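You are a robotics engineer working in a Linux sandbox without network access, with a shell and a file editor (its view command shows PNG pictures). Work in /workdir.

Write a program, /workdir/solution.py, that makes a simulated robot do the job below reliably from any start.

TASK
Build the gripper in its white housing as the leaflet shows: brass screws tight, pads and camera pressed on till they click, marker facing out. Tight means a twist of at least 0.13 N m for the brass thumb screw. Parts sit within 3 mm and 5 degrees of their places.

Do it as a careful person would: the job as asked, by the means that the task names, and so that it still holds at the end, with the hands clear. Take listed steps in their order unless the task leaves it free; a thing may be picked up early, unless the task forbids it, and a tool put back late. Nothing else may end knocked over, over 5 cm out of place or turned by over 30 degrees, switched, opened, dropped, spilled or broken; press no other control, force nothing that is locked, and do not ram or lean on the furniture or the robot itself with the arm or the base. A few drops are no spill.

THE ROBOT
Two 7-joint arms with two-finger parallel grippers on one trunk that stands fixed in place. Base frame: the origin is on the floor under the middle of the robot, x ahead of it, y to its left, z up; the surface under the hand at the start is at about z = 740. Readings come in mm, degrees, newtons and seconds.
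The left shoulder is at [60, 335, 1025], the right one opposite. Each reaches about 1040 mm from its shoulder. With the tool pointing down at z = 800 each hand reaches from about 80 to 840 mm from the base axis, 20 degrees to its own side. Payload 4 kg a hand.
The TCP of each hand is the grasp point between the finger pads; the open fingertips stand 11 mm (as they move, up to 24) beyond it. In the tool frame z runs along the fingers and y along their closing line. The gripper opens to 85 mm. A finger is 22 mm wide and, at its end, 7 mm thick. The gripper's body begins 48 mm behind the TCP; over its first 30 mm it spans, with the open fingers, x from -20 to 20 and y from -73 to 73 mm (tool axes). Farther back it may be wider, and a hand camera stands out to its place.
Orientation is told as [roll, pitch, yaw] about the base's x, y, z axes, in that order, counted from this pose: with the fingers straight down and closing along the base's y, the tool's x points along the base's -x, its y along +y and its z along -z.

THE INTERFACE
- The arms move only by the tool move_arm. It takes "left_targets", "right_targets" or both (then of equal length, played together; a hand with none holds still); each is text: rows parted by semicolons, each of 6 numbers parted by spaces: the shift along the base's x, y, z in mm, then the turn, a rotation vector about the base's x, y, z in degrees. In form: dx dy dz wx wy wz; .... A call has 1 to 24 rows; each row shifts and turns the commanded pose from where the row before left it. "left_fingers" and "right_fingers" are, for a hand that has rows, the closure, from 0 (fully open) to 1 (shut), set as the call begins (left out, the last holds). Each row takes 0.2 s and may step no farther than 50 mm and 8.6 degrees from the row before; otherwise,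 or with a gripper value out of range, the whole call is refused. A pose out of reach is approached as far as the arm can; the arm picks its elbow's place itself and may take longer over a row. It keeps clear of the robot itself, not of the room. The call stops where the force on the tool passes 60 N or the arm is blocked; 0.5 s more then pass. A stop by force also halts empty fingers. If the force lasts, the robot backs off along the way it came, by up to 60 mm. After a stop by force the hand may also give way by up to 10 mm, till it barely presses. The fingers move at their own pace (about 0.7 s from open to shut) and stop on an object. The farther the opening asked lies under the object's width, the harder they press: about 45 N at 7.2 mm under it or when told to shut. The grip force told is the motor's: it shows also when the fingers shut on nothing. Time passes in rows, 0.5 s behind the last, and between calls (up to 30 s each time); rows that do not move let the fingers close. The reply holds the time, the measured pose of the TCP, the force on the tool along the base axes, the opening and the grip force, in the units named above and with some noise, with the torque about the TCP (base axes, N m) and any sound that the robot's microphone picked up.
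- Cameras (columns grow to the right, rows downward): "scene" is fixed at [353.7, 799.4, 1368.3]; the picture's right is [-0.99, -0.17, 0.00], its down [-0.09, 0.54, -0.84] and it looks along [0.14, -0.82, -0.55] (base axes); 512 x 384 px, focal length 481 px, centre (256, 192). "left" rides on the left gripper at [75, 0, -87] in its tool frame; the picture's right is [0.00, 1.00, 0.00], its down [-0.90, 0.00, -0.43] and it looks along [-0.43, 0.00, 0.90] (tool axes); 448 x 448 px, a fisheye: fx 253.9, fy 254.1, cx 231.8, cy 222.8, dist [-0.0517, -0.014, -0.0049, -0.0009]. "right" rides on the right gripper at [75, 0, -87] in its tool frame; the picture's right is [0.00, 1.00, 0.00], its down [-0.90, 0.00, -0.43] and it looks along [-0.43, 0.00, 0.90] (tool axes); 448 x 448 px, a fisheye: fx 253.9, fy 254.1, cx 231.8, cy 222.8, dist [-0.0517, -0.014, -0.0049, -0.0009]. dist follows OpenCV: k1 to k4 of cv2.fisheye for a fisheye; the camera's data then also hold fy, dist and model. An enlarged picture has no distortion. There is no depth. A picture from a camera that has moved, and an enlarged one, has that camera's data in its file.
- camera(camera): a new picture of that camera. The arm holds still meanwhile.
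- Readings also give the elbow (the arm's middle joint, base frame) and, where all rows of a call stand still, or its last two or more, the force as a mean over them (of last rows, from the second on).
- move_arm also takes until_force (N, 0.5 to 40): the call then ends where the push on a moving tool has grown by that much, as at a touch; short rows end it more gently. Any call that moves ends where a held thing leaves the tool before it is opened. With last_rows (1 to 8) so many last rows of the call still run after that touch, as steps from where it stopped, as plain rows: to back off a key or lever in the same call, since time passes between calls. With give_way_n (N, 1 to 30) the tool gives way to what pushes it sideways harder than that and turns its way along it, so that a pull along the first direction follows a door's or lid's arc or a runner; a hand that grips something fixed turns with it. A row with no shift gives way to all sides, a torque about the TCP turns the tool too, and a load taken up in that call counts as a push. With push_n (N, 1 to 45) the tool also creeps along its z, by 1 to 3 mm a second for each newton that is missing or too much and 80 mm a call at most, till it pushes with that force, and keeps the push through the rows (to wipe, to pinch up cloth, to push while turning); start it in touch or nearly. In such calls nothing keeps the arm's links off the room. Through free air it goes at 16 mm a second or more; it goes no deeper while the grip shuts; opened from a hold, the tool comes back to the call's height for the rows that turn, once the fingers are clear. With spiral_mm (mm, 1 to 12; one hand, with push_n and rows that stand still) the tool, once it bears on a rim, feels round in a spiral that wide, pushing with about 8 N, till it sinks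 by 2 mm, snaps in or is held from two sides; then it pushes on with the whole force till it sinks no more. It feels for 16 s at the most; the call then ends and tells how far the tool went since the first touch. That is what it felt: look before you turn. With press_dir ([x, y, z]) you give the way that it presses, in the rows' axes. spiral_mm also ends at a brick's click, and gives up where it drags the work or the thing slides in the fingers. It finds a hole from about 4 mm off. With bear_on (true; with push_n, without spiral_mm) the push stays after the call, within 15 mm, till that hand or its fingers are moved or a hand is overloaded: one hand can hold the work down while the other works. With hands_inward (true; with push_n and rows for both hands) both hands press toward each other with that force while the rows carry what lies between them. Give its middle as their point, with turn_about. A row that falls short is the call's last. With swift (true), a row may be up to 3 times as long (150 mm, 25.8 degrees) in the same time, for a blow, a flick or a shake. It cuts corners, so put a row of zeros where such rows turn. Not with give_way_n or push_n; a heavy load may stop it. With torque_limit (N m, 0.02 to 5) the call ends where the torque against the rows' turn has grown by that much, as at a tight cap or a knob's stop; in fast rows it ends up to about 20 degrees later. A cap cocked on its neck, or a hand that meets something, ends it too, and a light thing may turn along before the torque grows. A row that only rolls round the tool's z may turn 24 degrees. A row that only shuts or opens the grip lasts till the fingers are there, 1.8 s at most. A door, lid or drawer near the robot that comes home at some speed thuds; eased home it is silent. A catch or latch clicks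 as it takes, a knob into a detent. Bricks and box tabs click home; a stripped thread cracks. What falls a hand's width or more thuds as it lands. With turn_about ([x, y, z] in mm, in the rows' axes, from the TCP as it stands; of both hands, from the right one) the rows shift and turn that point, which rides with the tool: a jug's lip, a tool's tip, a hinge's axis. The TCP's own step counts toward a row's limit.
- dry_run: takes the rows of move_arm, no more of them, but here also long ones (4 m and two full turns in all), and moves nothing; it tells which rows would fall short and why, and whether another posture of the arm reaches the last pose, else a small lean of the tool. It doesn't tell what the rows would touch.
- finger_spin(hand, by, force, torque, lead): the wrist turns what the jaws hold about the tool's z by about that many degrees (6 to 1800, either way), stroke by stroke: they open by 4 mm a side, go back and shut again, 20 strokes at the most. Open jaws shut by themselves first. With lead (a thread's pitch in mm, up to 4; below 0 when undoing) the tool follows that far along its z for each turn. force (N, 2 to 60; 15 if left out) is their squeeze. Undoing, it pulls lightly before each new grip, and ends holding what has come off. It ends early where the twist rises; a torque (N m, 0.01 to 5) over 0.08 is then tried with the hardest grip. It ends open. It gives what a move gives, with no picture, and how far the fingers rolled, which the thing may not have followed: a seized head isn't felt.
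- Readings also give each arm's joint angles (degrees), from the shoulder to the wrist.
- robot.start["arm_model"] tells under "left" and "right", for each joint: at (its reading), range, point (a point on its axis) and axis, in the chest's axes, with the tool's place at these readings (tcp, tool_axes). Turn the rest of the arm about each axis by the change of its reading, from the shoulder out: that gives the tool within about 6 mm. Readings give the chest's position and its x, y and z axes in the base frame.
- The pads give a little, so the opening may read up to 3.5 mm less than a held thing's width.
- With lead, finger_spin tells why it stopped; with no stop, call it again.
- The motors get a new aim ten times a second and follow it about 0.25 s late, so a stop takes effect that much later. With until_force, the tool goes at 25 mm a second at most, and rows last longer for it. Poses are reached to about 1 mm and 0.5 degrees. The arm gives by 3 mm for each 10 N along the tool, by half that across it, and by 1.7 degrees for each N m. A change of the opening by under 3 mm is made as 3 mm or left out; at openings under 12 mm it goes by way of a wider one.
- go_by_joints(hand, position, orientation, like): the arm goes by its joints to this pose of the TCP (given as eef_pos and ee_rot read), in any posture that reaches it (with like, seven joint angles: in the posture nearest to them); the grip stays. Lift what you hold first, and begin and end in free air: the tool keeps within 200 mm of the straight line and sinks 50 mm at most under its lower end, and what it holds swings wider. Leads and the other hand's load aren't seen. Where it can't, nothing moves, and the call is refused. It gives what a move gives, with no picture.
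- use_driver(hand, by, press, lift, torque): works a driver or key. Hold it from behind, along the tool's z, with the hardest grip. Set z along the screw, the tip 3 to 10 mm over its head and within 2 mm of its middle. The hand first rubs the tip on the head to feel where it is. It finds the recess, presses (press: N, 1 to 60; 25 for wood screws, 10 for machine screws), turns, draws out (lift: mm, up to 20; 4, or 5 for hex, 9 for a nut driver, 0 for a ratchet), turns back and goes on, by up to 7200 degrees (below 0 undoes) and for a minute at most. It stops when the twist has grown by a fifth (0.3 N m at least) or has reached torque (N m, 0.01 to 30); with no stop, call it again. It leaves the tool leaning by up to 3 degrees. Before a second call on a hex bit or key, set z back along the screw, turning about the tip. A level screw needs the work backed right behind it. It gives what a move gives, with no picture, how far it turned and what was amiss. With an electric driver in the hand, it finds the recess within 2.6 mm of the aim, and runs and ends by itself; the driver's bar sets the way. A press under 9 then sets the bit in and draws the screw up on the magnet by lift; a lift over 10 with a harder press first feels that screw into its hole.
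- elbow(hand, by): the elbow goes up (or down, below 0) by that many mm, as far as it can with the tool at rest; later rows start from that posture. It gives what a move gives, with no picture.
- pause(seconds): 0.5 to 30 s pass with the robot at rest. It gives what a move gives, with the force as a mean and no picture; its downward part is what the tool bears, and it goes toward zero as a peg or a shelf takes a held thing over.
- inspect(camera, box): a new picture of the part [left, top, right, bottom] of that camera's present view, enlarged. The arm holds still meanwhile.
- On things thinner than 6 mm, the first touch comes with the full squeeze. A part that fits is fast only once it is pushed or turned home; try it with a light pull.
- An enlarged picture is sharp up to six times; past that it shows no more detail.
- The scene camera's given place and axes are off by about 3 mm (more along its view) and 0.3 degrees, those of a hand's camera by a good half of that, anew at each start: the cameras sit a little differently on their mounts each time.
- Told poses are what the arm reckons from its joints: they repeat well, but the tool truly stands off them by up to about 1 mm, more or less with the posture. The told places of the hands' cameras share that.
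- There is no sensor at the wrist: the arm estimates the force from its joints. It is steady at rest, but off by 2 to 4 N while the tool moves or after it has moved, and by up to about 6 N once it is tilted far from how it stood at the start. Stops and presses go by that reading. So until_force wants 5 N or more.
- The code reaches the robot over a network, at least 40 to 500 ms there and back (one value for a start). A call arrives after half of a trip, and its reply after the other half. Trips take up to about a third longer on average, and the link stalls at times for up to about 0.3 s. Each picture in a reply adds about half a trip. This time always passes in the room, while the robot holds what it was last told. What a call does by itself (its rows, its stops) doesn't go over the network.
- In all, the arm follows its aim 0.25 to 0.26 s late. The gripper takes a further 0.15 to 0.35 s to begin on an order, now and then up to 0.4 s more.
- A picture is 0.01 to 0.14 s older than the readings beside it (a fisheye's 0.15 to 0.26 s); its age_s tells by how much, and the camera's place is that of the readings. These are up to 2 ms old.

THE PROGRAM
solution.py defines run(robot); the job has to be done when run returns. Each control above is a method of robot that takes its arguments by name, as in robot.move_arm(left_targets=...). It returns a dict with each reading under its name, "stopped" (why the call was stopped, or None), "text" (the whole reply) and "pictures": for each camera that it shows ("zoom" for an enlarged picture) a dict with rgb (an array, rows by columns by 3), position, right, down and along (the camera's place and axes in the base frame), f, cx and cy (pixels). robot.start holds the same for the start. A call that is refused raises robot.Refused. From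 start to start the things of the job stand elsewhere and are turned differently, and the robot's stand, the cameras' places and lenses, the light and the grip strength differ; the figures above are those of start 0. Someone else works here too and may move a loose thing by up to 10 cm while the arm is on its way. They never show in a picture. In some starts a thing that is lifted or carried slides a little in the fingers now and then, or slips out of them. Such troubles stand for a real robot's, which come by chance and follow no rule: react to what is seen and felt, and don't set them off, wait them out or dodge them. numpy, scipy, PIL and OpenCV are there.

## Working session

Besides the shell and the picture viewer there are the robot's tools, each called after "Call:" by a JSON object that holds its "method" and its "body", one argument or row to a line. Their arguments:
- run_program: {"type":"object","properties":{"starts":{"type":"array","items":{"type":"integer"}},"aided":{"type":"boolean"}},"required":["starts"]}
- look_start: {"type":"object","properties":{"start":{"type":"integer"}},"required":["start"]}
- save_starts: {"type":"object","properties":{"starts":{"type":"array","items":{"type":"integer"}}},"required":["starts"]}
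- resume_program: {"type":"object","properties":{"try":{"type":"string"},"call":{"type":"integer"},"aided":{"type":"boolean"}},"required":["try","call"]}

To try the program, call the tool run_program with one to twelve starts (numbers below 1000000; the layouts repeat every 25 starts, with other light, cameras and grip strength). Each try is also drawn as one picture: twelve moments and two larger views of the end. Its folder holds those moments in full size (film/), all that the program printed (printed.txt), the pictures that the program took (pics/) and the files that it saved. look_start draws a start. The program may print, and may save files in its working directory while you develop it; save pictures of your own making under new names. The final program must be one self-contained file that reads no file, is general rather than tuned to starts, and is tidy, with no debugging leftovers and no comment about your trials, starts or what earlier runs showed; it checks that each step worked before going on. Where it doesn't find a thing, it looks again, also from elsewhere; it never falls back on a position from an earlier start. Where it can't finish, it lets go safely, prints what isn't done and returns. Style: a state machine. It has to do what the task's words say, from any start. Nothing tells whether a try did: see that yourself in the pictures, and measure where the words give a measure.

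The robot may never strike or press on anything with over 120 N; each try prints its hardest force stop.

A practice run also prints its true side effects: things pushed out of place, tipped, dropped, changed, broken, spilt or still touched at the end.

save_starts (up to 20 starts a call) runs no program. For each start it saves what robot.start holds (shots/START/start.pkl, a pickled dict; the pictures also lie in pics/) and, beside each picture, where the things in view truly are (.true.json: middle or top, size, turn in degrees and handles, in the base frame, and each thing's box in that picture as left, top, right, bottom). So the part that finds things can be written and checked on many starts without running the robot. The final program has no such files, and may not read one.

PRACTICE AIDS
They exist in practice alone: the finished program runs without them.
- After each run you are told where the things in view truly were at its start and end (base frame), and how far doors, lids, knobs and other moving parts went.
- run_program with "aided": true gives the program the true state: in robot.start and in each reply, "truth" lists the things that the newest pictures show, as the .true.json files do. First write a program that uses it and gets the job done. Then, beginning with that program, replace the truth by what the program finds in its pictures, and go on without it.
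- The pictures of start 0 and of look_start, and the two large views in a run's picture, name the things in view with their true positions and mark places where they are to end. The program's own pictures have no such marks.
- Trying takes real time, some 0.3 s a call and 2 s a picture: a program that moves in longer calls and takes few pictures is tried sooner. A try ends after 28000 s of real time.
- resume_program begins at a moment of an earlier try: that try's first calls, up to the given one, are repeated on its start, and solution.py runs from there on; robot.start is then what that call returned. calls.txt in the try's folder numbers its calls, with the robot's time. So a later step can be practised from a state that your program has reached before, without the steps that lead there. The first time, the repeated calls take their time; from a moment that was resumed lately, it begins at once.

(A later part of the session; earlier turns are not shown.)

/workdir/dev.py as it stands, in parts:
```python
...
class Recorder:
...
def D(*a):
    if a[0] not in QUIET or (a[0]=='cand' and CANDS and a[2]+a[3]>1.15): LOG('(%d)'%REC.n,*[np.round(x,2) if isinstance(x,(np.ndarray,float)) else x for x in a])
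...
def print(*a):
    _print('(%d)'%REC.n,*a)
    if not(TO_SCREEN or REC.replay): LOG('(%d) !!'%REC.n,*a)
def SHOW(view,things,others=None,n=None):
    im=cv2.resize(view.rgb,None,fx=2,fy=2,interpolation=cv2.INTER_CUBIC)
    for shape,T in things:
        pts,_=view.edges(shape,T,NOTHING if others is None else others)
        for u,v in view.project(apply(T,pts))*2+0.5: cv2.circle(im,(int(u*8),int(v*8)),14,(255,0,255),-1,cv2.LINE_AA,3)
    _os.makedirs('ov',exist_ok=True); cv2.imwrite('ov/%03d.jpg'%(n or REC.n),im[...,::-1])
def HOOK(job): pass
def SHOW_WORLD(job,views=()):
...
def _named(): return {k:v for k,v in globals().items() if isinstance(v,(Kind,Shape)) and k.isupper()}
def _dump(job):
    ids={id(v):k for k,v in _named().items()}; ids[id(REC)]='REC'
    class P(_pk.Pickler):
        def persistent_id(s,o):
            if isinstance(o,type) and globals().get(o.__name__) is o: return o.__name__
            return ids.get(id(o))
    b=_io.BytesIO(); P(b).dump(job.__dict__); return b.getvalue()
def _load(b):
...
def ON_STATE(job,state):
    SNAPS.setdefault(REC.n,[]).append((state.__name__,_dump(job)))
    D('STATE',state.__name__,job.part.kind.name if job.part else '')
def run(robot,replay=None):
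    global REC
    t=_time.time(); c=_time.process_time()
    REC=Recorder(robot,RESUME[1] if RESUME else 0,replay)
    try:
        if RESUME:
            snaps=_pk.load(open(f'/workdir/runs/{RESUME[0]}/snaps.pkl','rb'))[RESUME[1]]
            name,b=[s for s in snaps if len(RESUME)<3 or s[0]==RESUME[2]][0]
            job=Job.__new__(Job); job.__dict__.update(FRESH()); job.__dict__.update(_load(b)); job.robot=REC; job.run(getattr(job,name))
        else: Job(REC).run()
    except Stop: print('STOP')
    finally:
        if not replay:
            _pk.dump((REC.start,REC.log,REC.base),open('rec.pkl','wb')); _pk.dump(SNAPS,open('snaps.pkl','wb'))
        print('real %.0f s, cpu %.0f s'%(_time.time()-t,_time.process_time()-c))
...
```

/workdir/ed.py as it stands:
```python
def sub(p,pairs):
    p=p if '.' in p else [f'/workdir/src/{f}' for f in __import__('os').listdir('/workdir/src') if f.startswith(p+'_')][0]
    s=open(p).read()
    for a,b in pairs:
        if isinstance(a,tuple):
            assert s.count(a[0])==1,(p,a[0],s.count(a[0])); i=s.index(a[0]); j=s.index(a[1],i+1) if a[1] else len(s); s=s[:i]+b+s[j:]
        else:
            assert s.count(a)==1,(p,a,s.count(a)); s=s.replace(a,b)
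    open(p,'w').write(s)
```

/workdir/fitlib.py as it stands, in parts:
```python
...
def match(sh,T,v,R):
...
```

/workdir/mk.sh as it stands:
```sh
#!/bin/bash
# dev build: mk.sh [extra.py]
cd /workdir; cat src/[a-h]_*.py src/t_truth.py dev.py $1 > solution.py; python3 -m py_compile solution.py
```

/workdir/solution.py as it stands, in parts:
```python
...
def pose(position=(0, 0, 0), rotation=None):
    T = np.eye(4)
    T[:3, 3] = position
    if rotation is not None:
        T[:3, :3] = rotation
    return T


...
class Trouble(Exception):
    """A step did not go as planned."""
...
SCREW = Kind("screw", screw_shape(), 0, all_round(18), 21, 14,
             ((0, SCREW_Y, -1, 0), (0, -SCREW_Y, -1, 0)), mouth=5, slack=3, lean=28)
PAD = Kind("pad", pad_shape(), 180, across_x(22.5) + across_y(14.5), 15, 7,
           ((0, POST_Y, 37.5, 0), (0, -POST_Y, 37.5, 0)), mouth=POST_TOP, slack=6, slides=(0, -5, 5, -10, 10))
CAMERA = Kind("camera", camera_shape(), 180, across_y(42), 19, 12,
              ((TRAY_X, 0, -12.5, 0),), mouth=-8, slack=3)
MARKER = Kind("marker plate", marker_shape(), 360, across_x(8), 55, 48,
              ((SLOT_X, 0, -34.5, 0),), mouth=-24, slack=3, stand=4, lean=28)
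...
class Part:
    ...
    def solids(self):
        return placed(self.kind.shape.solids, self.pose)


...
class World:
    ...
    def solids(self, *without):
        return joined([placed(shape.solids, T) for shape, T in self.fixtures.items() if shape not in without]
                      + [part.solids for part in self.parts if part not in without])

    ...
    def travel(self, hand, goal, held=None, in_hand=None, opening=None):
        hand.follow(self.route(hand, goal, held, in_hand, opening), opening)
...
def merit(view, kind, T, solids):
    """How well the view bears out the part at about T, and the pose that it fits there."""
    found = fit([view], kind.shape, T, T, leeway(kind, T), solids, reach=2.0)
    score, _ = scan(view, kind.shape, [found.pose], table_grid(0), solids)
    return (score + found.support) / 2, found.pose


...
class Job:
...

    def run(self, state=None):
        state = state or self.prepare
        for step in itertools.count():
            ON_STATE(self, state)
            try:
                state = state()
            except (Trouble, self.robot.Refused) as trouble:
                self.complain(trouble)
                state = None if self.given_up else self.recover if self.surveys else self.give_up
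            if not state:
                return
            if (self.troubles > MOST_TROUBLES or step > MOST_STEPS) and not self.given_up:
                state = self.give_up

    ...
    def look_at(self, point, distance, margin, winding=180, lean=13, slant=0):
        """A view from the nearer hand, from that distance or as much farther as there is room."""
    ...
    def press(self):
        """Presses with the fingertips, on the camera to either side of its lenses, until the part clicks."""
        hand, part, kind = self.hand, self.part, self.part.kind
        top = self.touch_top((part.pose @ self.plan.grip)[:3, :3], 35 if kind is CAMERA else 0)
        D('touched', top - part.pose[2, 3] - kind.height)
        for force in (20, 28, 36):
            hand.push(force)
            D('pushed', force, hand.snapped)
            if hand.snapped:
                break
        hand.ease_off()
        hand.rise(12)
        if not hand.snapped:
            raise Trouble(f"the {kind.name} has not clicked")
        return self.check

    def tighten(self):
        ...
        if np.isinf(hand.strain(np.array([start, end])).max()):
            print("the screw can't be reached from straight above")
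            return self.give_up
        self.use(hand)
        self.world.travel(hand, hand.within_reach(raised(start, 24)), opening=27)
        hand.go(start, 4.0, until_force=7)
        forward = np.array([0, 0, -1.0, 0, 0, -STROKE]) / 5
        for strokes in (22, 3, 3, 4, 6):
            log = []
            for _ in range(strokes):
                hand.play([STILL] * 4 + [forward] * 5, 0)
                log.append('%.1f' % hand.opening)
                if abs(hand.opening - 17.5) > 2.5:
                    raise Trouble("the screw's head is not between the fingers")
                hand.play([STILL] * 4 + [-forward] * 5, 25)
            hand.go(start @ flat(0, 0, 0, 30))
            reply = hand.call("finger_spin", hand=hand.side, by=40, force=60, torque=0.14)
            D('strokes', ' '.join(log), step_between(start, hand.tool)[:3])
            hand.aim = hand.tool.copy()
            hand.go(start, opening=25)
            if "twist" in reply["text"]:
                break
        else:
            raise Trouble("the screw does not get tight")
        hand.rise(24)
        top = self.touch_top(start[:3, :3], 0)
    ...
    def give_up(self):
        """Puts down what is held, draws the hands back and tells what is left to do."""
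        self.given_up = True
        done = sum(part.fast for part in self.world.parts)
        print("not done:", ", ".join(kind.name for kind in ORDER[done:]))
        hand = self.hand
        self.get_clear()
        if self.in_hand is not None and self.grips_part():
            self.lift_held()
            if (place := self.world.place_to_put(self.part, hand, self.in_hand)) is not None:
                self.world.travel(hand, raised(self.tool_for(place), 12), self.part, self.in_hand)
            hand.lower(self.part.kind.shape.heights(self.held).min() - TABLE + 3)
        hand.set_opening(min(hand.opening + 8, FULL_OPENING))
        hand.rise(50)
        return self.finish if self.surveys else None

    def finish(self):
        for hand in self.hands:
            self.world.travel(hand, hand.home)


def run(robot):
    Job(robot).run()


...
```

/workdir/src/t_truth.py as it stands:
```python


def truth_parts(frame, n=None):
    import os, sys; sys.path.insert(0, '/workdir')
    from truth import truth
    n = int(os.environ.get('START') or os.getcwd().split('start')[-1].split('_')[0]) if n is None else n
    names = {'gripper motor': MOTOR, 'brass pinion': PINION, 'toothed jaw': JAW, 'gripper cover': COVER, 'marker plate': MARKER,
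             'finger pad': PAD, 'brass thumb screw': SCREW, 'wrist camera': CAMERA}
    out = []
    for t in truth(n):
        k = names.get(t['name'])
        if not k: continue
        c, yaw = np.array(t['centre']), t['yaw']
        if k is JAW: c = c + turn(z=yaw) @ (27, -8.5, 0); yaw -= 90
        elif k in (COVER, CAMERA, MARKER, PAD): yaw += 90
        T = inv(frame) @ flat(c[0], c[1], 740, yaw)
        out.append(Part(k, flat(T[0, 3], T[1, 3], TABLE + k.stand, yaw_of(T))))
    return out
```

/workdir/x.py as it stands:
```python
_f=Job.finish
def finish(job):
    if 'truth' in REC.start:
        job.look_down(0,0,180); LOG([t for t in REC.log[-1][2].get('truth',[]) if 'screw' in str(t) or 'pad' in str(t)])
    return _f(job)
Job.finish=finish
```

```bash
cd /workdir; grep -v "^   \[" runs/030_start11/log.txt | cut -c1-190 | head -90
```

```text
(482) world cam 39,273 | mar -137,-18 | pad -171,63 (off 86) tilt 90 | pad -139,62 (off 72) tilt 135 missing []
   truth [([504.0, 88.0, 747.0], -107.0, 90), ([531.0, 99.0, 753.0], 54.0, 132)] mine [(array([504.,  88., 748.]), 90), (array([531.,  99., 754.]), 135)]
(482) plan pad left 19.73 0.0 [-234.5    34.53  -71.25] -30.0 lean 130.0
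(485) sight 1.09 0.84 79 [-0.08  0.65  0.15  0.01 -0.01  0.03]
(488) sight 1.1 0.68 80 [ 0.27 -0.34 -0.19  0.   -0.   -0.06]
(492) gripped 21.6 35.9 0.85 53 [ 0.08 -0.55 -0.22  1.21 -0.88 -0.05]
(497) in hand 0.68 53 [0.01 0.01] free 0.72 [-5.63 -0.81 11.5  -0.08 -7.62 -0.07]
(514) world cam 39,273 | mar -137,-18 | pad -171,63 (off 86) tilt 90 | pad -234,34 (off 152) tilt 90 missing []
   truth [([504.0, 88.0, 747.0], 13.0, 90), ([425.0, 55.0, 747.0], 61.0, 90)] mine [(array([504.,  88., 748.]), 90), (array([426.,  55., 748.]), 90)]
(514) plan pad left 12.77 0.0 [-215.   -75.   -78.5] 150.0 lean 50.0
(517) sight 1.1 0.59 79 [ 0.37  0.27 -0.03 -0.01  0.01 -0.13]
(520) sight 1.11 0.82 79 [-0.29 -0.12 -0.15  0.05 -0.03  0.05]
(524) gripped 22.1 35.9 0.85 40 [ 1.51  1.84 -0.06  1.37 -0.41 -2.88]
(529) in hand 0.7 40 [0.11 0.05] free 0.92 [ 1.29  0.32 -1.56  0.09  1.08 -0.09]
(535) plan pad left 0.27 -0.0 [ 0.  36.  37.5] 180.0 lean 0.0
(538) sight 1.06 0.88 68 [ 0.9  -1.14 -0.03 -0.    0.   -0.52]
(541) sight 1.09 0.89 74 [ 0.13 -0.17  0.04 -0.01  0.03 -0.04]
(545) gripped 14.0 35.4 0.71 28 [-0.73 -0.06 -0.74 -0.84 -1.36 -0.3 ]
(549) in hand 0.35 26 [0.09 0.06] free 0.96 [-0.33 -0.    0.63  0.05  0.71 -0.27]
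(550) anchor 0.81 59 [-0.51 -0.23  0.03]
(553) lowered [ 0.17 -0.55  0.08 -0.14 -0.16 -0.02] [ 0.8 -1.3  2. ]
(559) sight 1.05 0.99 74 [-0.36 -0.92  0.14  0.    0.04  0.15]
(564) touched 1.49
(565) pushed 20 True
(573) sight 1.05 0.88 74 [ 0.51 -1.02 -0.22  0.    0.04  0.17]
(573) plan pad left 15.06 -0.0 [-245.5   -15.47  -71.25] 30.0 lean 90.0
(576) sight 1.09 0.96 79 [-0.22  0.05 -0.11  0.01  0.02  0.52]
(579) sight 1.08 0.91 79 [ 0.16 -0.1   0.    0.01  0.02 -0.16]
(583) gripped 21.6 35.9 1.0 39 [-0.15  0.03 -0.65  0.1   0.28 -0.05]
(587) in hand 1.0 39 [-0.07 -0.01] free 0.97 [-0.12 -0.   -0.39 -0.11 -3.95  0.05]
(605) world cam 39,273 | mar -137,-18 | pad -234,-36 (off 169) tilt 89 missing []
   truth [([425.0, 3.0, 747.0], -62.0, 90), ([666.0, 66.0, 867.0], -90.0, 0)] mine [(array([426.,   4., 748.]), 89)]
(605) plan pad right 13.6 0.0 [-190.    25.   -78.5] 30.0 lean 50.0
(609) sight 1.08 0.81 79 [ 0.47  0.23 -0.18  0.02  0.03  0.06]
(612) sight 1.05 0.82 79 [ 0.08  0.07 -0.3   0.01  0.03 -0.01]
(616) gripped 21.6 35.8 0.86 49 [-1.34  2.86  0.6   1.47  0.6   1.94]
(621) in hand 0.85 47 [ 0.13 -0.  ] free 0.95 [-2.13  0.17  2.69  0.23 -1.97  0.16]
(626) plan pad right 1.22 -0.0 [  0.  -36.   37.5] 0.0 lean 3.5
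(629) sight 1.07 0.98 50 [ 1.82  0.32 -0.09 -0.01  0.01  0.25]
(632) sight 1.08 0.86 74 [ 0.25  0.08 -0.06  0.01  0.01  0.14]
(636) gripped 14.0 35.8 0.5 32 [ 0.03 -0.08 -0.36  0.8  -1.3   0.36]
(640) in hand 0.47 32 [ 0.01 -0.07] free 0.84 [-0.71  0.04  1.41 -0.08  0.45  0.11]
(641) anchor 0.98 57 [-0.04 -0.87 -0.02]
(644) lowered [-0.17 -0.05  0.43  0.23 -0.07  0.09] [1.7 1.5 2.5]
(650) sight 1.06 0.86 74 [-0.23 -0.76  0.22 -0.    0.01 -0.09]
(655) touched 1.31
(656) pushed 20 True
(665) sight 1.07 0.93 73 [ 0.35 -0.55 -0.09  0.01  0.03 -0.32]
(665) plan camera left 2.0 -0.0 [ 44.    0.  -12.5] 180.0 lean 3.5
(669) sight 0.98 0.6 154 [-0.1   0.17  0.01 -0.03 -0.02  0.2 ]
(672) sight 1.11 0.91 160 [-0.03  0.12 -0.19 -0.02 -0.01 -0.16]
(676) gripped 42.1 35.9 0.69 128 [ 0.2  -0.27  0.35 -0.56 -0.42 -0.31]
TEST DROP camera
(681) !! test: let go
(689) world mar -137,-18 | cam 50,247 (off 27) missing []
(701) world mar -137,-18 | cam 50,248 (off 27) missing []
   truth [([715.0, 278.0, 753.0], -159.0, 0)] mine [(array([715., 279., 753.]), 0)]
(701) plan camera left 2.01 -0.0 [ 44.    0.  -12.5] 180.0 lean 3.5
(704) sight 0.97 0.63 154 [-0.58 -0.33  0.06 -0.02 -0.02 -0.04]
(707) sight 1.09 0.89 160 [-0.1   0.26  0.02 -0.03 -0.01  0.14]
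(711) gripped 42.1 35.6 0.77 128 [-0.45 -0.58  0.29 -0.61 -0.34 -0.14]
(715) in hand 0.51 128 [ 0.14 -0.02] free 0.8 [-0.77  0.04  0.67 -0.08 -0.13 -0.12]
(716) anchor 0.64 14 [-0.   -0.19 -0.17]
(718) lowered [-0.45  0.05  1.32  0.12  0.01  0.01] [ 0.1 -1.7  2.9]
(724) sight 0.92 0.61 140 [-0.26  0.05  0.21  0.   -0.02 -0.06]
(729) touched 2.51
(730) pushed 20 False
(731) pushed 28 True
(740) sight 0.93 0.81 140 [-0.33 -0.27 -0.02 -0.    0.01  0.12]
(740) plan marker plate left 0.64 0.0 [-36.    0.  -34.5] 0.0 lean 0.0
(743) sight 1.1 0.98 81 [-0.09  0.09  0.07 -0.    0.02 -0.38]
(746) print -1.0 0.20507918
(749) sight 1.02 0.98 128 [-0.27  0.06  0.09 -0.02  0.    0.  ]
(753) gripped 8.1 35.9 0.97 95 [-0.47 -0.07  0.33 -0.12  0.53  0.28]
TEST DROP marker plate
(758) !! test: let go
(766) world mar -177,-102 (off 92) missing []
(780) world mar -173,-80 (off 72) tilt 83 missing []
   truth [([487.0, -78.0, 763.0], -15.0, 90)] mine [(array([488., -80., 767.]), 83)]
(780) plan marker plate left 11.99 0.0 [-215.    25.   -78.5] 120.0 lean 55.0
(784) sight 0.77 0.5 153 [ 0.73  3.63  0.01  0.01  0.02 -0.31]
(787) sight 0.74 0.58 139 [-0.97 -3.91 -0.18  0.01  0.04  0.02]
(788) !! the marker plate has been moved
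(795) world mar -179,-113 (off 104) missing []
(807) world mar -173,-78 (off 70) tilt 89 missing []
   truth [([487.0, -78.0, 763.0], -15.0, 90)] mine [(array([487., -78., 763.]), 89)]
(807) plan marker plate left 13.23 0.0 [-115.   100.   -78.5] 150.0 lean 60.0
(811) sight 0.81 0.94 176 [ 0.02 -1.11 -0.02  0.03  0.03  0.54]
(814) sight 0.71 0.93 159 [-0.21  0.79  0.02 -0.01  0.01  0.21]
(818) gripped 8.1 35.5 0.87 109 [-0.56  1.37  0.41  0.79 -0.29  0.24]
```

View /workdir/runs/030_start11/film.png

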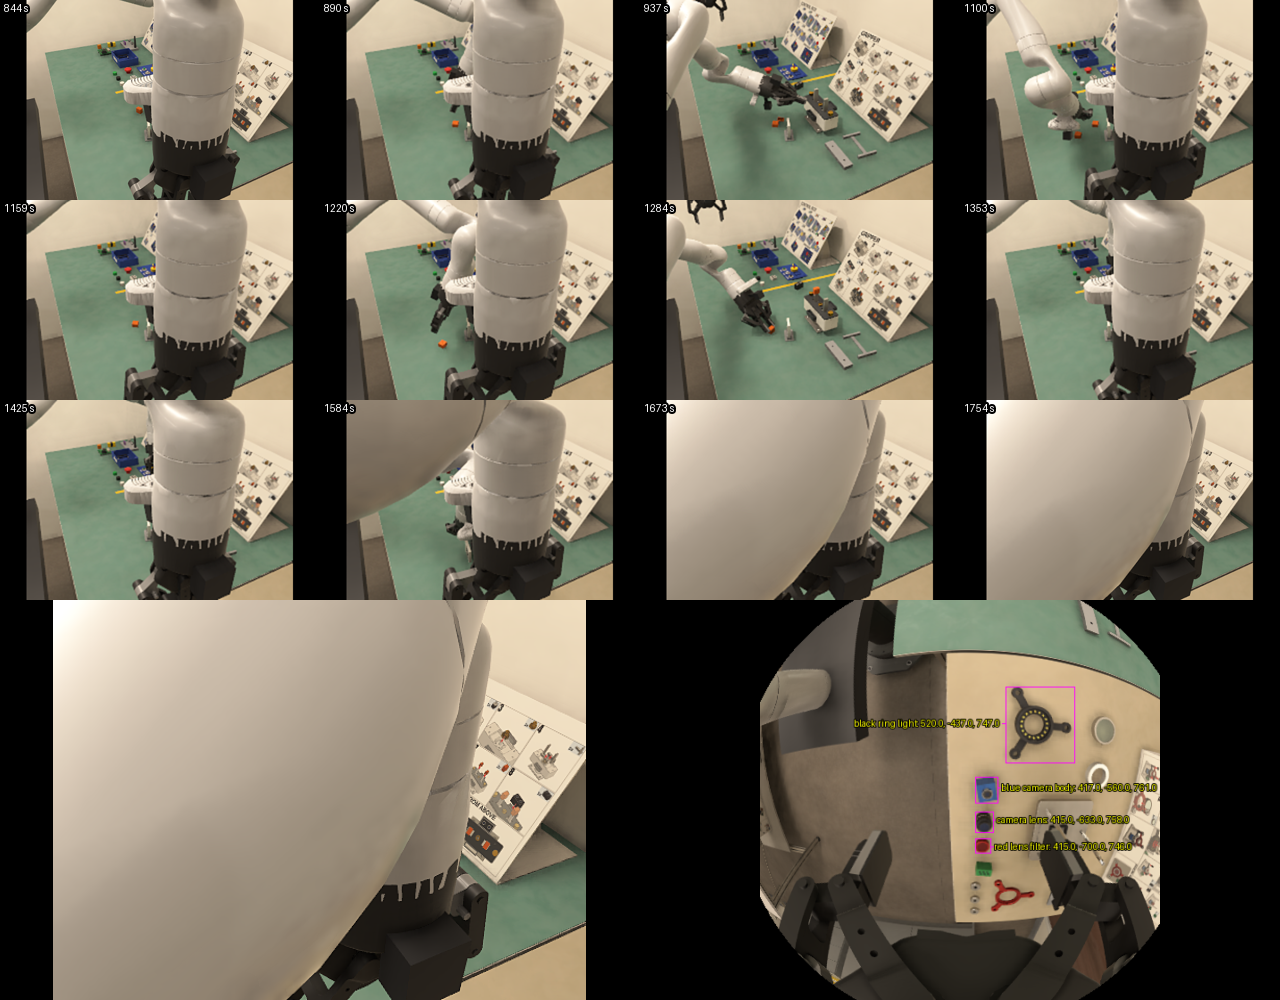

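```bash
cd /workdir; ls runs/030_start11 runs/030_start11/pics | head -24; sed -n '470,476p' runs/030_start11/calls.txt | cut -c1-400; cat runs/030_start11/pics/$(ls runs/030_start11/pics | grep json | sed -n 20p) | head -c 900; echo; tail -22 runs/030_start11/log.txt | cut -c1-200; du -sh runs; df -h /workdir | tail -1
```

```text
runs/030_start11:
calls.txt
film
film.png
log.txt
ov
pics
printed.txt
rec.pkl
snaps.pkl
solution.py

runs/030_start11/pics:
523_zoom.json
523_zoom.png
528_zoom.json
528_zoom.png
531_zoom.json
531_zoom.png
534_zoom.json
534_zoom.png
537_zoom.json
537_zoom.png
541_zoom.json
470 962.1 s move_arm
471 964.3 s move_arm
472 965.4 s pause
473 965.4 s inspect
474 970.6 s move_arm
475 971.7 s pause
476 971.8 s inspect
{"position": [516.9, -84.4, 859.1], "right": [-0.5081, -0.8613, -0.002], "down": [-0.7805, 0.4594, 0.4239], "along": [-0.3642, 0.2169, -0.9057], "f": 1457.1, "cx": 253.3, "cy": -36.1, "age_s": 0.207}
(795) world mar -179,-113 (off 104) missing []
(807) world mar -173,-78 (off 70) tilt 89 missing []
   truth [([487.0, -78.0, 763.0], -15.0, 90)] mine [(array([487., -78., 763.]), 89)]
(807) plan marker plate left 13.23 0.0 [-115.   100.   -78.5] 150.0 lean 60.0
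(811) sight 0.81 0.94 176 [ 0.02 -1.11 -0.02  0.03  0.03  0.54]
(814) sight 0.71 0.93 159 [-0.21  0.79  0.02 -0.01  0.01  0.21]
(818) gripped 8.1 35.5 0.87 109 [-0.56  1.37  0.41  0.79 -0.29  0.24]
(823) in hand 0.55 112 [1.62 0.14] free 0.74 [ 1.47  1.05 10.64 -1.43  6.96 -0.56]
(829) plan marker plate left 0.74 0.0 [-36.    0.  -34.5] 0.0 lean 0.0
(832) sight 1.09 0.85 150 [-4.4  -5.2  -0.06 -0.05 -0.06  0.65]
(835) print -1.0 0.24638736
(835) plan marker plate left 0.76 0.0 [-36.    0.  -34.5] 0.0 lean 0.0
(838) sight 1.1 0.98 88 [ 0.11  0.08  0.05 -0.05  0.01 -0.03]
(841) print -1.0 0.2425178
(844) sight 1.03 0.84 144 [-0.08 -0.24  0.09  0.02  0.05  0.06]
(848) gripped 8.1 35.8 0.97 93 [-0.    0.41  0.24  0.37  0.22  0.26]
(852) in hand 0.84 92 [ 0.   -0.16] free 0.83 [ 0.53  0.25 -0.42 -0.24  0.2  -0.12]
(853) anchor 0.7 47 [-0.27  0.71  0.06]
(855) lowered [ 0.02 -0.92  0.04 -0.15  0.23 -0.2 ] [ 0.2 -2.   2.7]
(861) sight 1.1 0.91 119 [-0.39  0.14  0.01 -0.01  0.02  0.02]
(864) print -1.0 0.20266329
(866) !! real 955 s, cpu 395 s
5.0G	runs
/dev/vda        252G  6.5G   75G   8% /
```

```bash
cd /workdir; cat > /tmp/e1.py <<'EOF'
from ed import sub
sub('h',[("""    def run(self, state=None):
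        state = state or self.prepare
""","""    def run(self):
        state = self.prepare
"""),
("""        D('touched', top - part.pose[2, 3] - kind.height)
""","""        D('touched', top - part.pose[2, 3] - kind.height)
        if not -3 < top - part.pose[2, 3] - kind.height < kind.slack + 4:
            raise Trouble(f"the fingertips don't rest on the {kind.name}")
"""),
("""            log = []
""",""),("""                log.append('%.1f' % hand.opening)
""",""),("D('strokes', ' '.join(log), step","D('strokes', strokes, step"),
("return self.finish if self.surveys else None","return self.withdraw if self.surveys else None"),
(("    def finish(self):","def run(robot)"),
'''    def withdraw(self):
        for hand in self.hands:
            self.world.travel(hand, hand.home)

    def finish(self):
        """Draws the hand well back, and from there looks whether the last parts are still in their places."""
        views = [self.look_at(np.zeros(3), 330, 105, winding, 25) for winding in (110, 250, 180)]
        for part in self.world.parts:
            if part.kind in (SCREW, PAD, CAMERA, MARKER):
                others = self.world.solids(part)
                D('final', part.kind.name, np.array([merit(view, part.kind, part.pose, others)[0] for view in views]))
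                if max(merit(view, part.kind, part.pose, others)[0] for view in views) < 0.45:
                    print(f"not done: the {part.kind.name} has left its place")


''')])
sub('dev.py',[("job.run(getattr(job,name))","job.prepare=getattr(job,name); job.run()"),("job.robot=REC; job.prepare","job.robot=REC; job.prepare"),
("def _dump(job):","def _dump(job):"),("P(b).dump(job.__dict__)","P(b).dump({k:v for k,v in job.__dict__.items() if k!='prepare'})")])
EOF
python3 /tmp/e1.py; echo "" > x.py
cat > final.py <<'EOF'
"""Builds the finished solution.py from src, without the practice hooks."""
import glob,re,subprocess
head=open('/workdir/src/head.txt').read()
parts=[open(f).read().strip('\n') for f in sorted(glob.glob('/workdir/src/[a-h]_*.py'))]
text=head+'\n\n\n'.join(parts)+'\n'
text=''.join(l for l in text.splitlines(True) if not re.match(r'\s*(D|SHOW|SHOW_WORLD|ON_STATE|HOOK)\(',l))
open('/workdir/solution.py','w').write(text)
compile(text,'solution.py','exec'); print(len(text.splitlines()),'lines; longest',max(map(len,text.splitlines())))
EOF
cat > src/head.txt <<'EOF'
"""Builds the gripper in its white housing: motor, pinion, jaws, cover, thumb screws, pads, camera, marker plate.

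The hands' cameras find the housing and the loose parts by fitting their shapes to the pictures. A state machine
(Job, at the end) then takes one part after another through approach, grasp, carry, align, insert, release and check,
tightens or presses it where it needs that, and looks for it again if it has been moved or has slipped.
"""
EOF
python3 final.py; python3 -m pyflakes solution.py 2>&1 | head; ./mk.sh x.py; grep -n "WATCHDOG=" dev.py | cut -c1-80
```

```text
2076 lines; longest 133
python3.13: No module named pyflakes
29:T0=_time.time(); WATCHDOG=1700; VERBOSE=True; CANDS=False; REC=None; RESUME=N
```

Call:
{"method": "run_program", "body": {
  "starts": [34,35,32]
}}

```text
start 34: the program ran to its end; ended at 1212 s after 502 calls; force stops 0; side effects: gr pad0 is still touched; picture: runs/031_start34/film.png
truly, at the start (base frame, mm): gripper motor middle [699.0, 105.0, 764.0], turned 179.0 degrees; brass pinion middle [633.0, 89.0, 750.0], turned 91.0 degrees; toothed jaw middle [556.0, 178.0, 773.0], turned 49.0 degrees; toothed jaw middle [489.0, 267.0, 773.0], turned -63.0 degrees; gripper cover middle [689.0, -241.0, 754.0], turned -109.0 degrees; marker plate middle [466.0, 78.0, 774.0], turned -71.0 degrees; finger pad middle [399.0, -12.0, 751.0], turned 28.0 degrees; finger pad middle [521.0, -2.0, 751.0], turned 22.0 degrees; brass thumb screw middle [536.0, -310.0, 753.0], turned -63.0 degrees; brass thumb screw middle [512.0, -179.0, 753.0], turned -37.0 degrees; wrist camera middle [726.0, 2.0, 753.0], turned 140.0 degrees; marker plate holder middle [466.0, 78.0, 747.0], turned -71.0 degrees; white home button middle [505.0, 355.0, 747.0], turned -90.0 degrees; marker tile middle [575.0, 385.0, 747.0], turned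 -78.0 degrees; black grip button middle [505.0, 415.0, 747.0], turned -90.0 degrees; red stop mushroom middle [575.0, 465.0, 754.0], turned -90.0 degrees
truly, at the end (base frame, mm): gripper motor middle [615.0, -20.0, 800.0], turned 90.0 degrees; brass pinion middle [615.0, -20.0, 818.0], turned 64.0 degrees; toothed jaw middle [607.0, -11.0, 841.0], turned 90.0 degrees; toothed jaw middle [623.0, -28.0, 841.0], turned -89.0 degrees; gripper cover middle [615.0, -20.0, 821.0], turned -90.0 degrees; marker plate middle [466.0, 78.0, 774.0], turned -71.0 degrees; finger pad middle [616.0, 16.0, 868.0], turned 90.0 degrees; finger pad middle [521.0, -2.0, 751.0], turned 22.0 degrees; brass thumb screw middle [615.0, -92.0, 826.0], turned -38.0 degrees; brass thumb screw middle [615.0, 52.0, 826.0], turned -86.0 degrees; wrist camera middle [726.0, 2.0, 753.0], turned 140.0 degrees; marker plate holder middle [466.0, 78.0, 747.0], turned -71.0 degrees; cover screw holder middle [585.0, -200.0, 747.0], turned -90.0 degrees; gripper leaflet middle [869.0, 104.0, 873.0], turned -90.0 degrees; cover rest middle [689.0, -241.0, 746.0], turned -109.0 degrees; black ring light middle [469.0, -487.0, 747.0], turned -90.0 degrees
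(113) the pinion is not between the fingers
(130) it is not clear how the pinion lies
(234) the right hand stopped: stopped in row 1 (right hand): the held thing left the tool; the commanded pose is now the measured one
(452) the left hand stopped: stopped in row 4 (left hand): the held thing left the tool; the commanded pose is now the measured one
(502) WATCHDOG
(502) STOP
(502) real 1702 s, cpu 768 s

start 35: the program ran to its end; ended at 1506 s after 641 calls; force stops 0; side effects: none; picture: runs/031_start35/film.png
truly, at the start (base frame, mm): gripper motor middle [766.0, 213.0, 764.0], turned -119.0 degrees; brass pinion middle [638.0, 228.0, 750.0], turned 48.0 degrees; toothed jaw middle [422.0, 97.0, 773.0], turned -144.0 degrees; toothed jaw middle [452.0, -42.0, 773.0], turned -63.0 degrees; gripper cover middle [685.0, -235.0, 754.0], turned -93.0 degrees; marker plate middle [556.0, 107.0, 774.0], turned -91.0 degrees; finger pad middle [541.0, -91.0, 751.0], turned -12.0 degrees; finger pad middle [519.0, 11.0, 751.0], turned 137.0 degrees; brass thumb screw middle [518.0, -257.0, 753.0], turned 179.0 degrees; brass thumb screw middle [494.0, -196.0, 753.0], turned 66.0 degrees; wrist camera middle [638.0, 107.0, 753.0], turned -1.0 degrees; cover screw holder middle [585.0, -200.0, 747.0], turned -90.0 degrees; black ring light middle [470.0, -487.0, 747.0], turned -90.0 degrees; cover rest middle [685.0, -235.0, 746.0], turned -93.0 degrees; glass window middle [610.0, -480.0, 747.0], turned -90.0 degrees; marker plate holder middle [556.0, 107.0, 747.0], turned -91.0 degrees
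truly, at the end (base frame, mm): gripper motor middle [615.0, -19.0, 800.0], turned -180.0 degrees; brass pinion middle [615.0, -19.0, 818.0], turned 31.0 degrees; toothed jaw middle [607.0, -11.0, 841.0], turned 91.0 degrees; toothed jaw middle [624.0, -29.0, 841.0], turned -90.0 degrees; gripper cover middle [615.0, -20.0, 821.0], turned -90.0 degrees; marker plate middle [579.0, -20.0, 814.0], turned -90.0 degrees; finger pad middle [615.0, 17.0, 867.0], turned -88.0 degrees; finger pad middle [615.0, -56.0, 867.0], turned 90.0 degrees; brass thumb screw middle [615.0, 52.0, 826.0], turned -166.0 degrees; brass thumb screw middle [615.0, -92.0, 826.0], turned 82.0 degrees; wrist camera middle [659.0, -20.0, 819.0], turned -90.0 degrees; cover screw holder middle [585.0, -200.0, 747.0], turned -90.0 degrees; marker plate holder middle [556.0, 107.0, 747.0], turned -92.0 degrees; green run button middle [505.0, 475.0, 747.0], turned -90.0 degrees; black grip button middle [505.0, 415.0, 747.0], turned -90.0 degrees; white home button middle [505.0, 355.0, 747.0], turned -90.0 degrees
(144) the right hand is held off its goal
(152) the right hand is held off its goal
(172) the jaw does not go in
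(436) the pad is not where it was
(543) the left hand stopped: stopped in row 1 (left hand): the held thing left the tool; the commanded pose is now the measured one
(641) real 1449 s, cpu 393 s

start 32: the program ran to its end; ended at 1922 s after 679 calls; force stops 0; side effects: none; picture: runs/031_start32/film.png
truly, at the start (base frame, mm): gripper motor middle [691.0, 102.0, 764.0], turned 80.0 degrees; brass pinion middle [708.0, -61.0, 750.0], turned 146.0 degrees; toothed jaw middle [559.0, 191.0, 773.0], turned 171.0 degrees; toothed jaw middle [479.0, 161.0, 773.0], turned 106.0 degrees; gripper cover middle [679.0, -194.0, 754.0], turned -83.0 degrees; marker plate middle [535.0, 4.0, 774.0], turned -93.0 degrees; finger pad middle [462.0, -26.0, 751.0], turned 65.0 degrees; finger pad middle [388.0, -66.0, 751.0], turned 65.0 degrees; brass thumb screw middle [480.0, -275.0, 753.0], turned 178.0 degrees; brass thumb screw middle [415.0, -272.0, 753.0], turned -13.0 degrees; wrist camera middle [673.0, 194.0, 753.0], turned 69.0 degrees; white home button middle [505.0, 355.0, 747.0], turned -90.0 degrees; marker tile middle [575.0, 385.0, 747.0], turned -78.0 degrees; black grip button middle [505.0, 415.0, 747.0], turned -90.0 degrees; red stop mushroom middle [575.0, 465.0, 754.0], turned -90.0 degrees; green run button middle [505.0, 475.0, 747.0], turned -90.0 degrees
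truly, at the end (base frame, mm): gripper motor middle [616.0, -19.0, 800.0], turned 0.0 degrees; toothed jaw middle [624.0, -28.0, 841.0], turned -90.0 degrees; toothed jaw middle [607.0, -9.0, 841.0], turned 90.0 degrees; gripper cover middle [615.0, -20.0, 821.0], turned -90.0 degrees; marker plate middle [535.0, 4.0, 774.0], turned -93.0 degrees; finger pad middle [462.0, -26.0, 751.0], turned 65.0 degrees; finger pad middle [388.0, -66.0, 751.0], turned 65.0 degrees; brass thumb screw middle [615.0, -92.0, 826.0], turned -166.0 degrees; brass thumb screw middle [615.0, 52.0, 826.0], turned -78.0 degrees; wrist camera middle [673.0, 194.0, 753.0], turned 69.0 degrees; marker plate holder middle [535.0, 4.0, 747.0], turned -93.0 degrees; cover screw holder middle [585.0, -200.0, 747.0], turned -90.0 degrees; cover rest middle [679.0, -194.0, 746.0], turned -83.0 degrees; black ring light middle [470.0, -487.0, 747.0], turned -90.0 degrees; blue camera body middle [367.0, -610.0, 761.0], turned -80.0 degrees; white home button middle [505.0, 355.0, 747.0], turned -90.0 degrees
(165) the left hand stopped: stopped in row 11 (left hand): the held thing left the tool; the commanded pose is now the measured one
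(416) the screw is not all the way down
(481) the screw is not all the way down
(546) the screw is not all the way down
(611) the screw is not all the way down
(679) WATCHDOG
(679) STOP
(679) real 1701 s, cpu 337 s
```

```bash
cd /workdir; cut -c1-215 runs/031_start34/log.txt | sed -n '1,200p' | grep -v "strokes\|finger" | sed -n '4,62p'
```

```text
(80) world mot 84,125 | pin 17,110 | jaw -35,213 | jaw -121,259 | cov 73,-221 | scr -79,-290 | scr -104,-158 | pad -94,18 | pad -216,8 | cam 111,23 | mar -149,99 missing []
(80) plan motor left 0.87 0.0 [  0.    0.  -42.5] -90.0 lean 0.0
(83) sight 0.96 0.55 150 [ 0.13  0.28 -0.2   0.01  0.05 -0.34]
(86) sight 1.1 0.6 134 [ 0.   -0.2  -0.3  -0.01 -0.   -0.07]
(90) gripped 8.0 34.2 0.6 89 [-0.55 -0.23 -0.3   0.09  1.09  0.22]
(94) in hand 0.61 88 [-0.12 -0.33] free 0.76 [-0.09  0.02  0.89  0.18  0.76 -0.06]
(95) anchor 0.62 156 [-0.01  0.01 -0.  ]
(98) lowered [ 0.09 -0.23 -0.43 -0.08  0.18 -0.04] [ 2.6 -2.  -0.3]
(104) sight 1.06 0.71 124 [ 0.28 -0.29  0.01 -0.    0.01 -0.  ]
(104) plan pinion left 1.16 -0.0 [  0.    0.  -10.5] 60.0 lean 3.5
(107) sight 1.1 1.0 120 [-0.64 -0.68 -0.15 -0.    0.01  4.79]
(110) sight 0.0 0.0 0 [ 0.  0.  0. -0.  0. -8.]
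(130) world jaw -35,213 | jaw -121,259 | cov 73,-221 | scr -79,-290 | scr -104,-158 | pad -94,18 | pad -216,8 | cam 111,23 | mar -149,99 missing ['pinion']
(130) !! it is not clear how the pinion lies
(136) world jaw -35,213 | jaw -121,259 | cov 73,-221 | scr -79,-290 | scr -104,-158 | pad -94,18 | pad -216,8 | cam 111,23 | mar -149,99 | pin 33,181 (off 74) missing []
(148) world jaw -35,213 | jaw -121,259 | cov 73,-221 | scr -79,-290 | scr -104,-158 | pad -94,18 | pad -216,8 | cam 111,23 | mar -149,99 | pin 33,181 (off 75) missing []
(148) plan pinion left 0.1 -0.0 [  0.    0.  -10.5] 0.0 lean 0.0
(151) sight 1.0 0.92 120 [-0.2  -0.16 -0.12  0.   -0.01 -0.01]
(154) sight 1.06 0.99 103 [ 0.03  0.09 -0.15  0.    0.01 -0.  ]
(158) gripped 14.8 34.6 0.98 52 [-0.3  -0.6  -0.12  0.1  -0.14  5.67]
(162) in hand 0.81 52 [ 0.01 -0.18] free 0.88 [-0.84  0.    0.7   0.04 -0.88  0.08]
(163) anchor 0.74 65 [ 0.64 -0.28 -0.07]
(166) lowered [ 0.01 -0.14 -0.34  0.15 -0.24 -0.09] [ 2.4 -0.7  3.2]
(172) sight 0.86 0.7 116 [ 0.59 -0.42 -0.07  0.   -0.03  0.23]
(172) plan jaw left 0.11 -0.0 [  0.   36.  -10.5] 0.0 lean 0.0
(175) sight 0.99 0.91 162 [-0.33 -0.42 -0.08  0.   -0.03 -0.32]
(178) sight 1.06 0.86 162 [ 0.04  0.03 -0.05 -0.   -0.    0.3 ]
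(182) gripped 8.0 35.3 0.86 106 [-0.11  0.2   0.    0.14  0.19  0.03]
(186) in hand 0.89 106 [ 0.03 -0.19] free 0.88 [-0.34  0.08  0.52 -0.11  0.27  0.18]
(187) anchor 0.78 122 [-0.1   0.25  0.11]
(190) lowered [-0.03 -0.45 -0.27 -0.06  0.1  -0.1 ] [ 2.  -0.8  4. ]
(196) sight 0.91 0.88 167 [-0.16  0.01 -0.15  0.07 -0.05  0.07]
(196) plan jaw left 0.8 0.0 [  0.  -36.  -10.5] 180.0 lean 3.5
(199) sight 1.13 0.93 157 [-0.6  -0.29 -0.08 -0.03 -0.01 -0.06]
(202) sight 1.03 0.88 188 [ 0.3  -0.11 -0.08  0.    0.    0.09]
(206) gripped 8.0 35.0 0.87 160 [ 0.27  0.1  -0.16  0.19 -0.02  0.26]
(211) in hand 0.79 160 [-0.24 -0.05] free 0.87 [ 0.22 -0.08  1.63 -0.    3.58  0.38]
(212) anchor 0.47 119 [ 0.5  -0.43 -0.27]
(214) lowered [-0.74  0.22  8.47  0.12  0.15 -0.1 ] [ 2.3 -0.8 -1.1]
   [215] move_a {'push_n': 10, 'press_dir': [0, 0, -1], 'spiral_mm': 3} [613.2, -54.4, 875.7] [2.8, 0.5, 0.6] 8.0 the left tool went since the first touch: [-0.8, 1.6, 0.6] | stopped in row 4 (left hand): it sank an
(215) felt [-0.12  0.13  0.4  -1.07 -0.55  0.92] [2.8 0.5 0.6]
(221) sight 0.96 0.81 188 [-0.55  1.02  0.04 -0.01 -0.02  0.28]
(221) plan cover right 0.52 -0.0 [0. 0. 0.] 180.0 lean 0.0
(225) sight 0.97 0.95 243 [ 0.29  0.21 -0.02 -0.    0.   -0.05]
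(228) sight 0.98 0.96 227 [-0.07 -0.19  0.04  0.    0.   -0.02]
(232) gripped 58.0 34.4 0.91 193 [ 0.13 -0.27  0.07  0.02  0.12 -0.07]
   [234] move_a {} [688.6, -241.0, 802.6] [0.3, 0.4, 0.8] 6.4 stopped in row 1 (right hand): the held thing left the tool; the commanded pose is now the measured one
(234) !! the right hand stopped: stopped in row 1 (right hand): the held thing left the tool; the commanded pose is now the measured one
(242) world scr -79,-290 | scr -104,-158 | pad -94,18 | pad -216,8 | cam 111,23 | mar -149,99 | cov 75,-222 missing []
(254) world scr -79,-290 | scr -104,-158 | pad -94,18 | pad -216,8 | cam 111,23 | mar -149,99 | cov 75,-223 missing []
(254) plan cover right 0.53 -0.0 [0. 0. 0.] 180.0 lean 0.0
(257) sight 0.96 0.98 243 [ 0.26  0.69 -0.05  0.    0.    0.04]
(260) sight 0.97 0.96 227 [ 0.07  0.01 -0.05 -0.    0.01  0.03]
(264) gripped 58.0 34.5 0.92 193 [ 1.02 -0.36  0.02  0.02  0.17  0.16]
(268) in hand 0.9 193 [0.03 0.01] free 0.9 [ 0.05  0.01 -0.04  0.09  0.   -0.01]
(269) anchor 0.46 26 [ 0.25 -0.62 -0.09]
(272) lowered [ 0.34  0.63  0.42 -0.06 -0.01  0.14] [-0.1 -1.   4.5]
(278) sight 0.98 0.82 199 [ 0.33  0.44  0.17 -0.   -0.    0.15]
(278) plan screw right 0.09 -0.0 [  0. -72.  -1.] 60.0 lean 0.0
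```

```bash
cd /workdir; sed -n '/^(4[34][0-9]) plan pad/,$p' runs/031_start34/log.txt | cut -c1-215; echo ------ 35;  sed -n '/plan jaw/,/plan cover/p' runs/031_start35/log.txt | cut -c1-235
```

```text
(439) plan pad left 0.09 -0.0 [ 0.  36.  37.5] 180.0 lean 0.0
(443) sight 1.09 1.0 61 [ 0.22 -1.09 -0.1   0.03  0.01  2.1 ]
(446) sight 1.09 0.89 74 [ 0.13 -0.28  0.15  0.01  0.01 -0.13]
(450) gripped 14.0 35.1 0.9 30 [ 0.37  0.83 -0.32  0.53  0.4  -0.61]
   [452] move_a {} [399.4, -12.3, 870.5] [1.7, -0.7, -1.8] 0.0 stopped in row 4 (left hand): the held thing left the tool; the commanded pose is now the measured one
(452) !! the left hand stopped: stopped in row 4 (left hand): the held thing left the tool; the commanded pose is now the measured one
(460) world pad -94,18 | cam 111,23 | mar -149,99 | pad -216,8 missing []
(472) world pad -94,18 | cam 111,23 | mar -149,99 | pad -216,8 missing []
(472) plan pad left 0.08 -0.0 [ 0.  36.  37.5] 180.0 lean 0.0
(475) sight 1.1 1.0 64 [-0.02 -0.14  0.11  0.04  0.02  0.12]
(478) sight 1.1 0.89 74 [ 0.25 -0.16  0.24  0.03  0.01 -0.13]
(482) gripped 14.0 34.7 0.9 31 [-0.34  0.37 -0.08  0.49  0.23 -0.33]
(486) in hand 0.44 34 [-2.75 -0.08] free 0.85 [-0.48  0.03  4.01 -0.08  3.05 -0.15]
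(487) anchor 0.22 59 [-0.24 -0.89 -0.  ]
(489) lowered [ 0.37 -0.46 14.52 -0.3  -0.15 -0.07] [ 1.2 -1.2  2.5]
(491) pushed on [ 0.53  0.07  0.51  0.1  -0.15 -0.06] [1.5 0.1 2. ]
(497) sight 1.04 0.83 75 [ 0.86 -0.22  0.29 -0.    0.01  0.17]
(502) touched 1.34
(502) !! WATCHDOG
(502) !! STOP
(502) !! real 1702 s, cpu 768 s
------ 35
(128) plan jaw right 0.05 -0.0 [  0.  -36.  -10.5] 180.0 lean 0.0
(132) sight 1.1 0.96 187 [-0.56  0.05  0.01  0.01 -0.01 -0.16]
(135) sight 1.08 0.87 188 [ 0.3  -0.09  0.01  0.01  0.01  0.17]
(139) gripped 8.0 33.8 0.93 159 [ 0.14  0.18  0.03  0.44 -0.05 -0.09]
(141) made up [-1.03  0.09 -3.37 -0.36  0.1  -0.19]
(143) made up [-0.52 -0.21 -3.07 -0.46  0.6  -0.19]
(144) !! the right hand is held off its goal
(146) made up [ 1.19  0.5   6.6   0.6  -0.5  -0.  ]
(149) made up [-1.22  0.39 -3.07 -0.25 -0.09  0.31]
(151) made up [-0.92  0.29 -2.97 -0.26  0.4  -0.09]
(152) !! the right hand is held off its goal
(159) made up [-0.22  1.09 -3.07  0.05  0.1   0.41]
(163) in hand 0.3 161 [-0.21  0.08] free 0.63 [-2.44 -0.57  8.13  0.69  1.92 -0.46]
(164) made up [ 0.47 -0.65  3.5   0.05 -0.08 -0.37]
(168) anchor 0.69 121 [ 0.04 -0.25 -0.15]
(170) lowered [ 0.25  0.27 13.89  0.34 -0.22  0.01] [-0.2 -0.6  0.3]
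   [171] move_a {'push_n': 10, 'press_dir': [0, 0, -1], 'spiral_mm': 3} [620.8, -56.1, 887.5] [1.1, -1.0, 0.2] 8.0 the right tool went since the first touch: [-0.4, -0.5, -8.2] | stopped in row 4 (right hand): it sank and bears again, 
(171) felt [ 1.71  0.46  5.31  0.63 -1.13 -0.1 ] [ 1.1 -1.   0.2]
   [172] move_a {'push_n': 10, 'press_dir': [0, 0, -1], 'spiral_mm': 3} [618.9, -53.1, 886.5] [-3.6, -2.7, 9.2] 8.0 the right tool went since the first touch: [-2.1, 2.8, -1.3]
(172) felt [ 0.07  3.6   4.3   0.72 -1.33 -0.3 ] [-3.6 -2.7  9.2]
(172) !! the jaw does not go in
(180) in hand 0.39 168 [-5.56 -0.2 ] free 0.94 [-0.99  0.53  3.03 -0.72 -5.53  0.41]
(198) world jaw -220,108 | cov 70,-215 | scr -97,-238 | scr -122,-176 | pad -96,31 | pad -75,-71 | cam 23,126 | mar -59,126 | jaw -223,-27 (off 68) missing []
(198) plan jaw right 0.46 0.0 [  0.   36.  -10.5] 0.0 lean 0.0
(201) sight 1.02 0.98 170 [-0.03 -0.23  0.12 -0.    0.03  0.13]
(204) sight 1.02 0.95 163 [ 0.08  0.3   0.14  0.    0.01 -0.11]
(208) gripped 8.0 33.5 0.95 111 [0.   0.3  0.13 0.26 0.   0.14]
(213) in hand 0.91 111 [-0.11 -0.03] free 0.91 [-0.16  0.02  0.32 -0.04  0.09 -0.03]
(214) anchor 0.77 111 [-0.17  0.26  0.13]
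(217) lowered [ 0.39 -0.17 -0.11 -0.08 -0.13 -0.16] [ 0.1 -1.4  1.2]
(223) sight 0.96 0.84 172 [ 0.15 -0.13 -0.01 -0.01 -0.01  0.16]
(223) plan jaw left 0.86 -0.0 [  0.  -36.  -10.5] 180.0 lean 3.5
(227) sight 1.07 0.94 160 [0.63 0.71 0.   0.   0.03 0.06]
(230) sight 1.08 0.92 188 [ 0.07 -0.35 -0.03 -0.   -0.   -0.03]
(234) gripped 8.0 33.8 0.96 158 [ 0.3  -0.36  0.06  0.1  -0.21  0.25]
(238) in hand 0.94 159 [-0.19  0.01] free 0.97 [-0.08  0.09  0.39 -0.05  0.21 -0.12]
(239) anchor 0.68 115 [ 0.05 -0.44 -0.14]
(242) lowered [ 0.13 -0.13 -0.52  0.1  -0.21 -0.08] [ 1.4 -0.2  3.1]
(248) sight 0.94 0.76 189 [ 0.2  -0.79  0.05  0.01 -0.02 -0.26]
(248) plan cover right 0.68 -0.0 [0. 0. 0.] 180.0 lean 0.0
```

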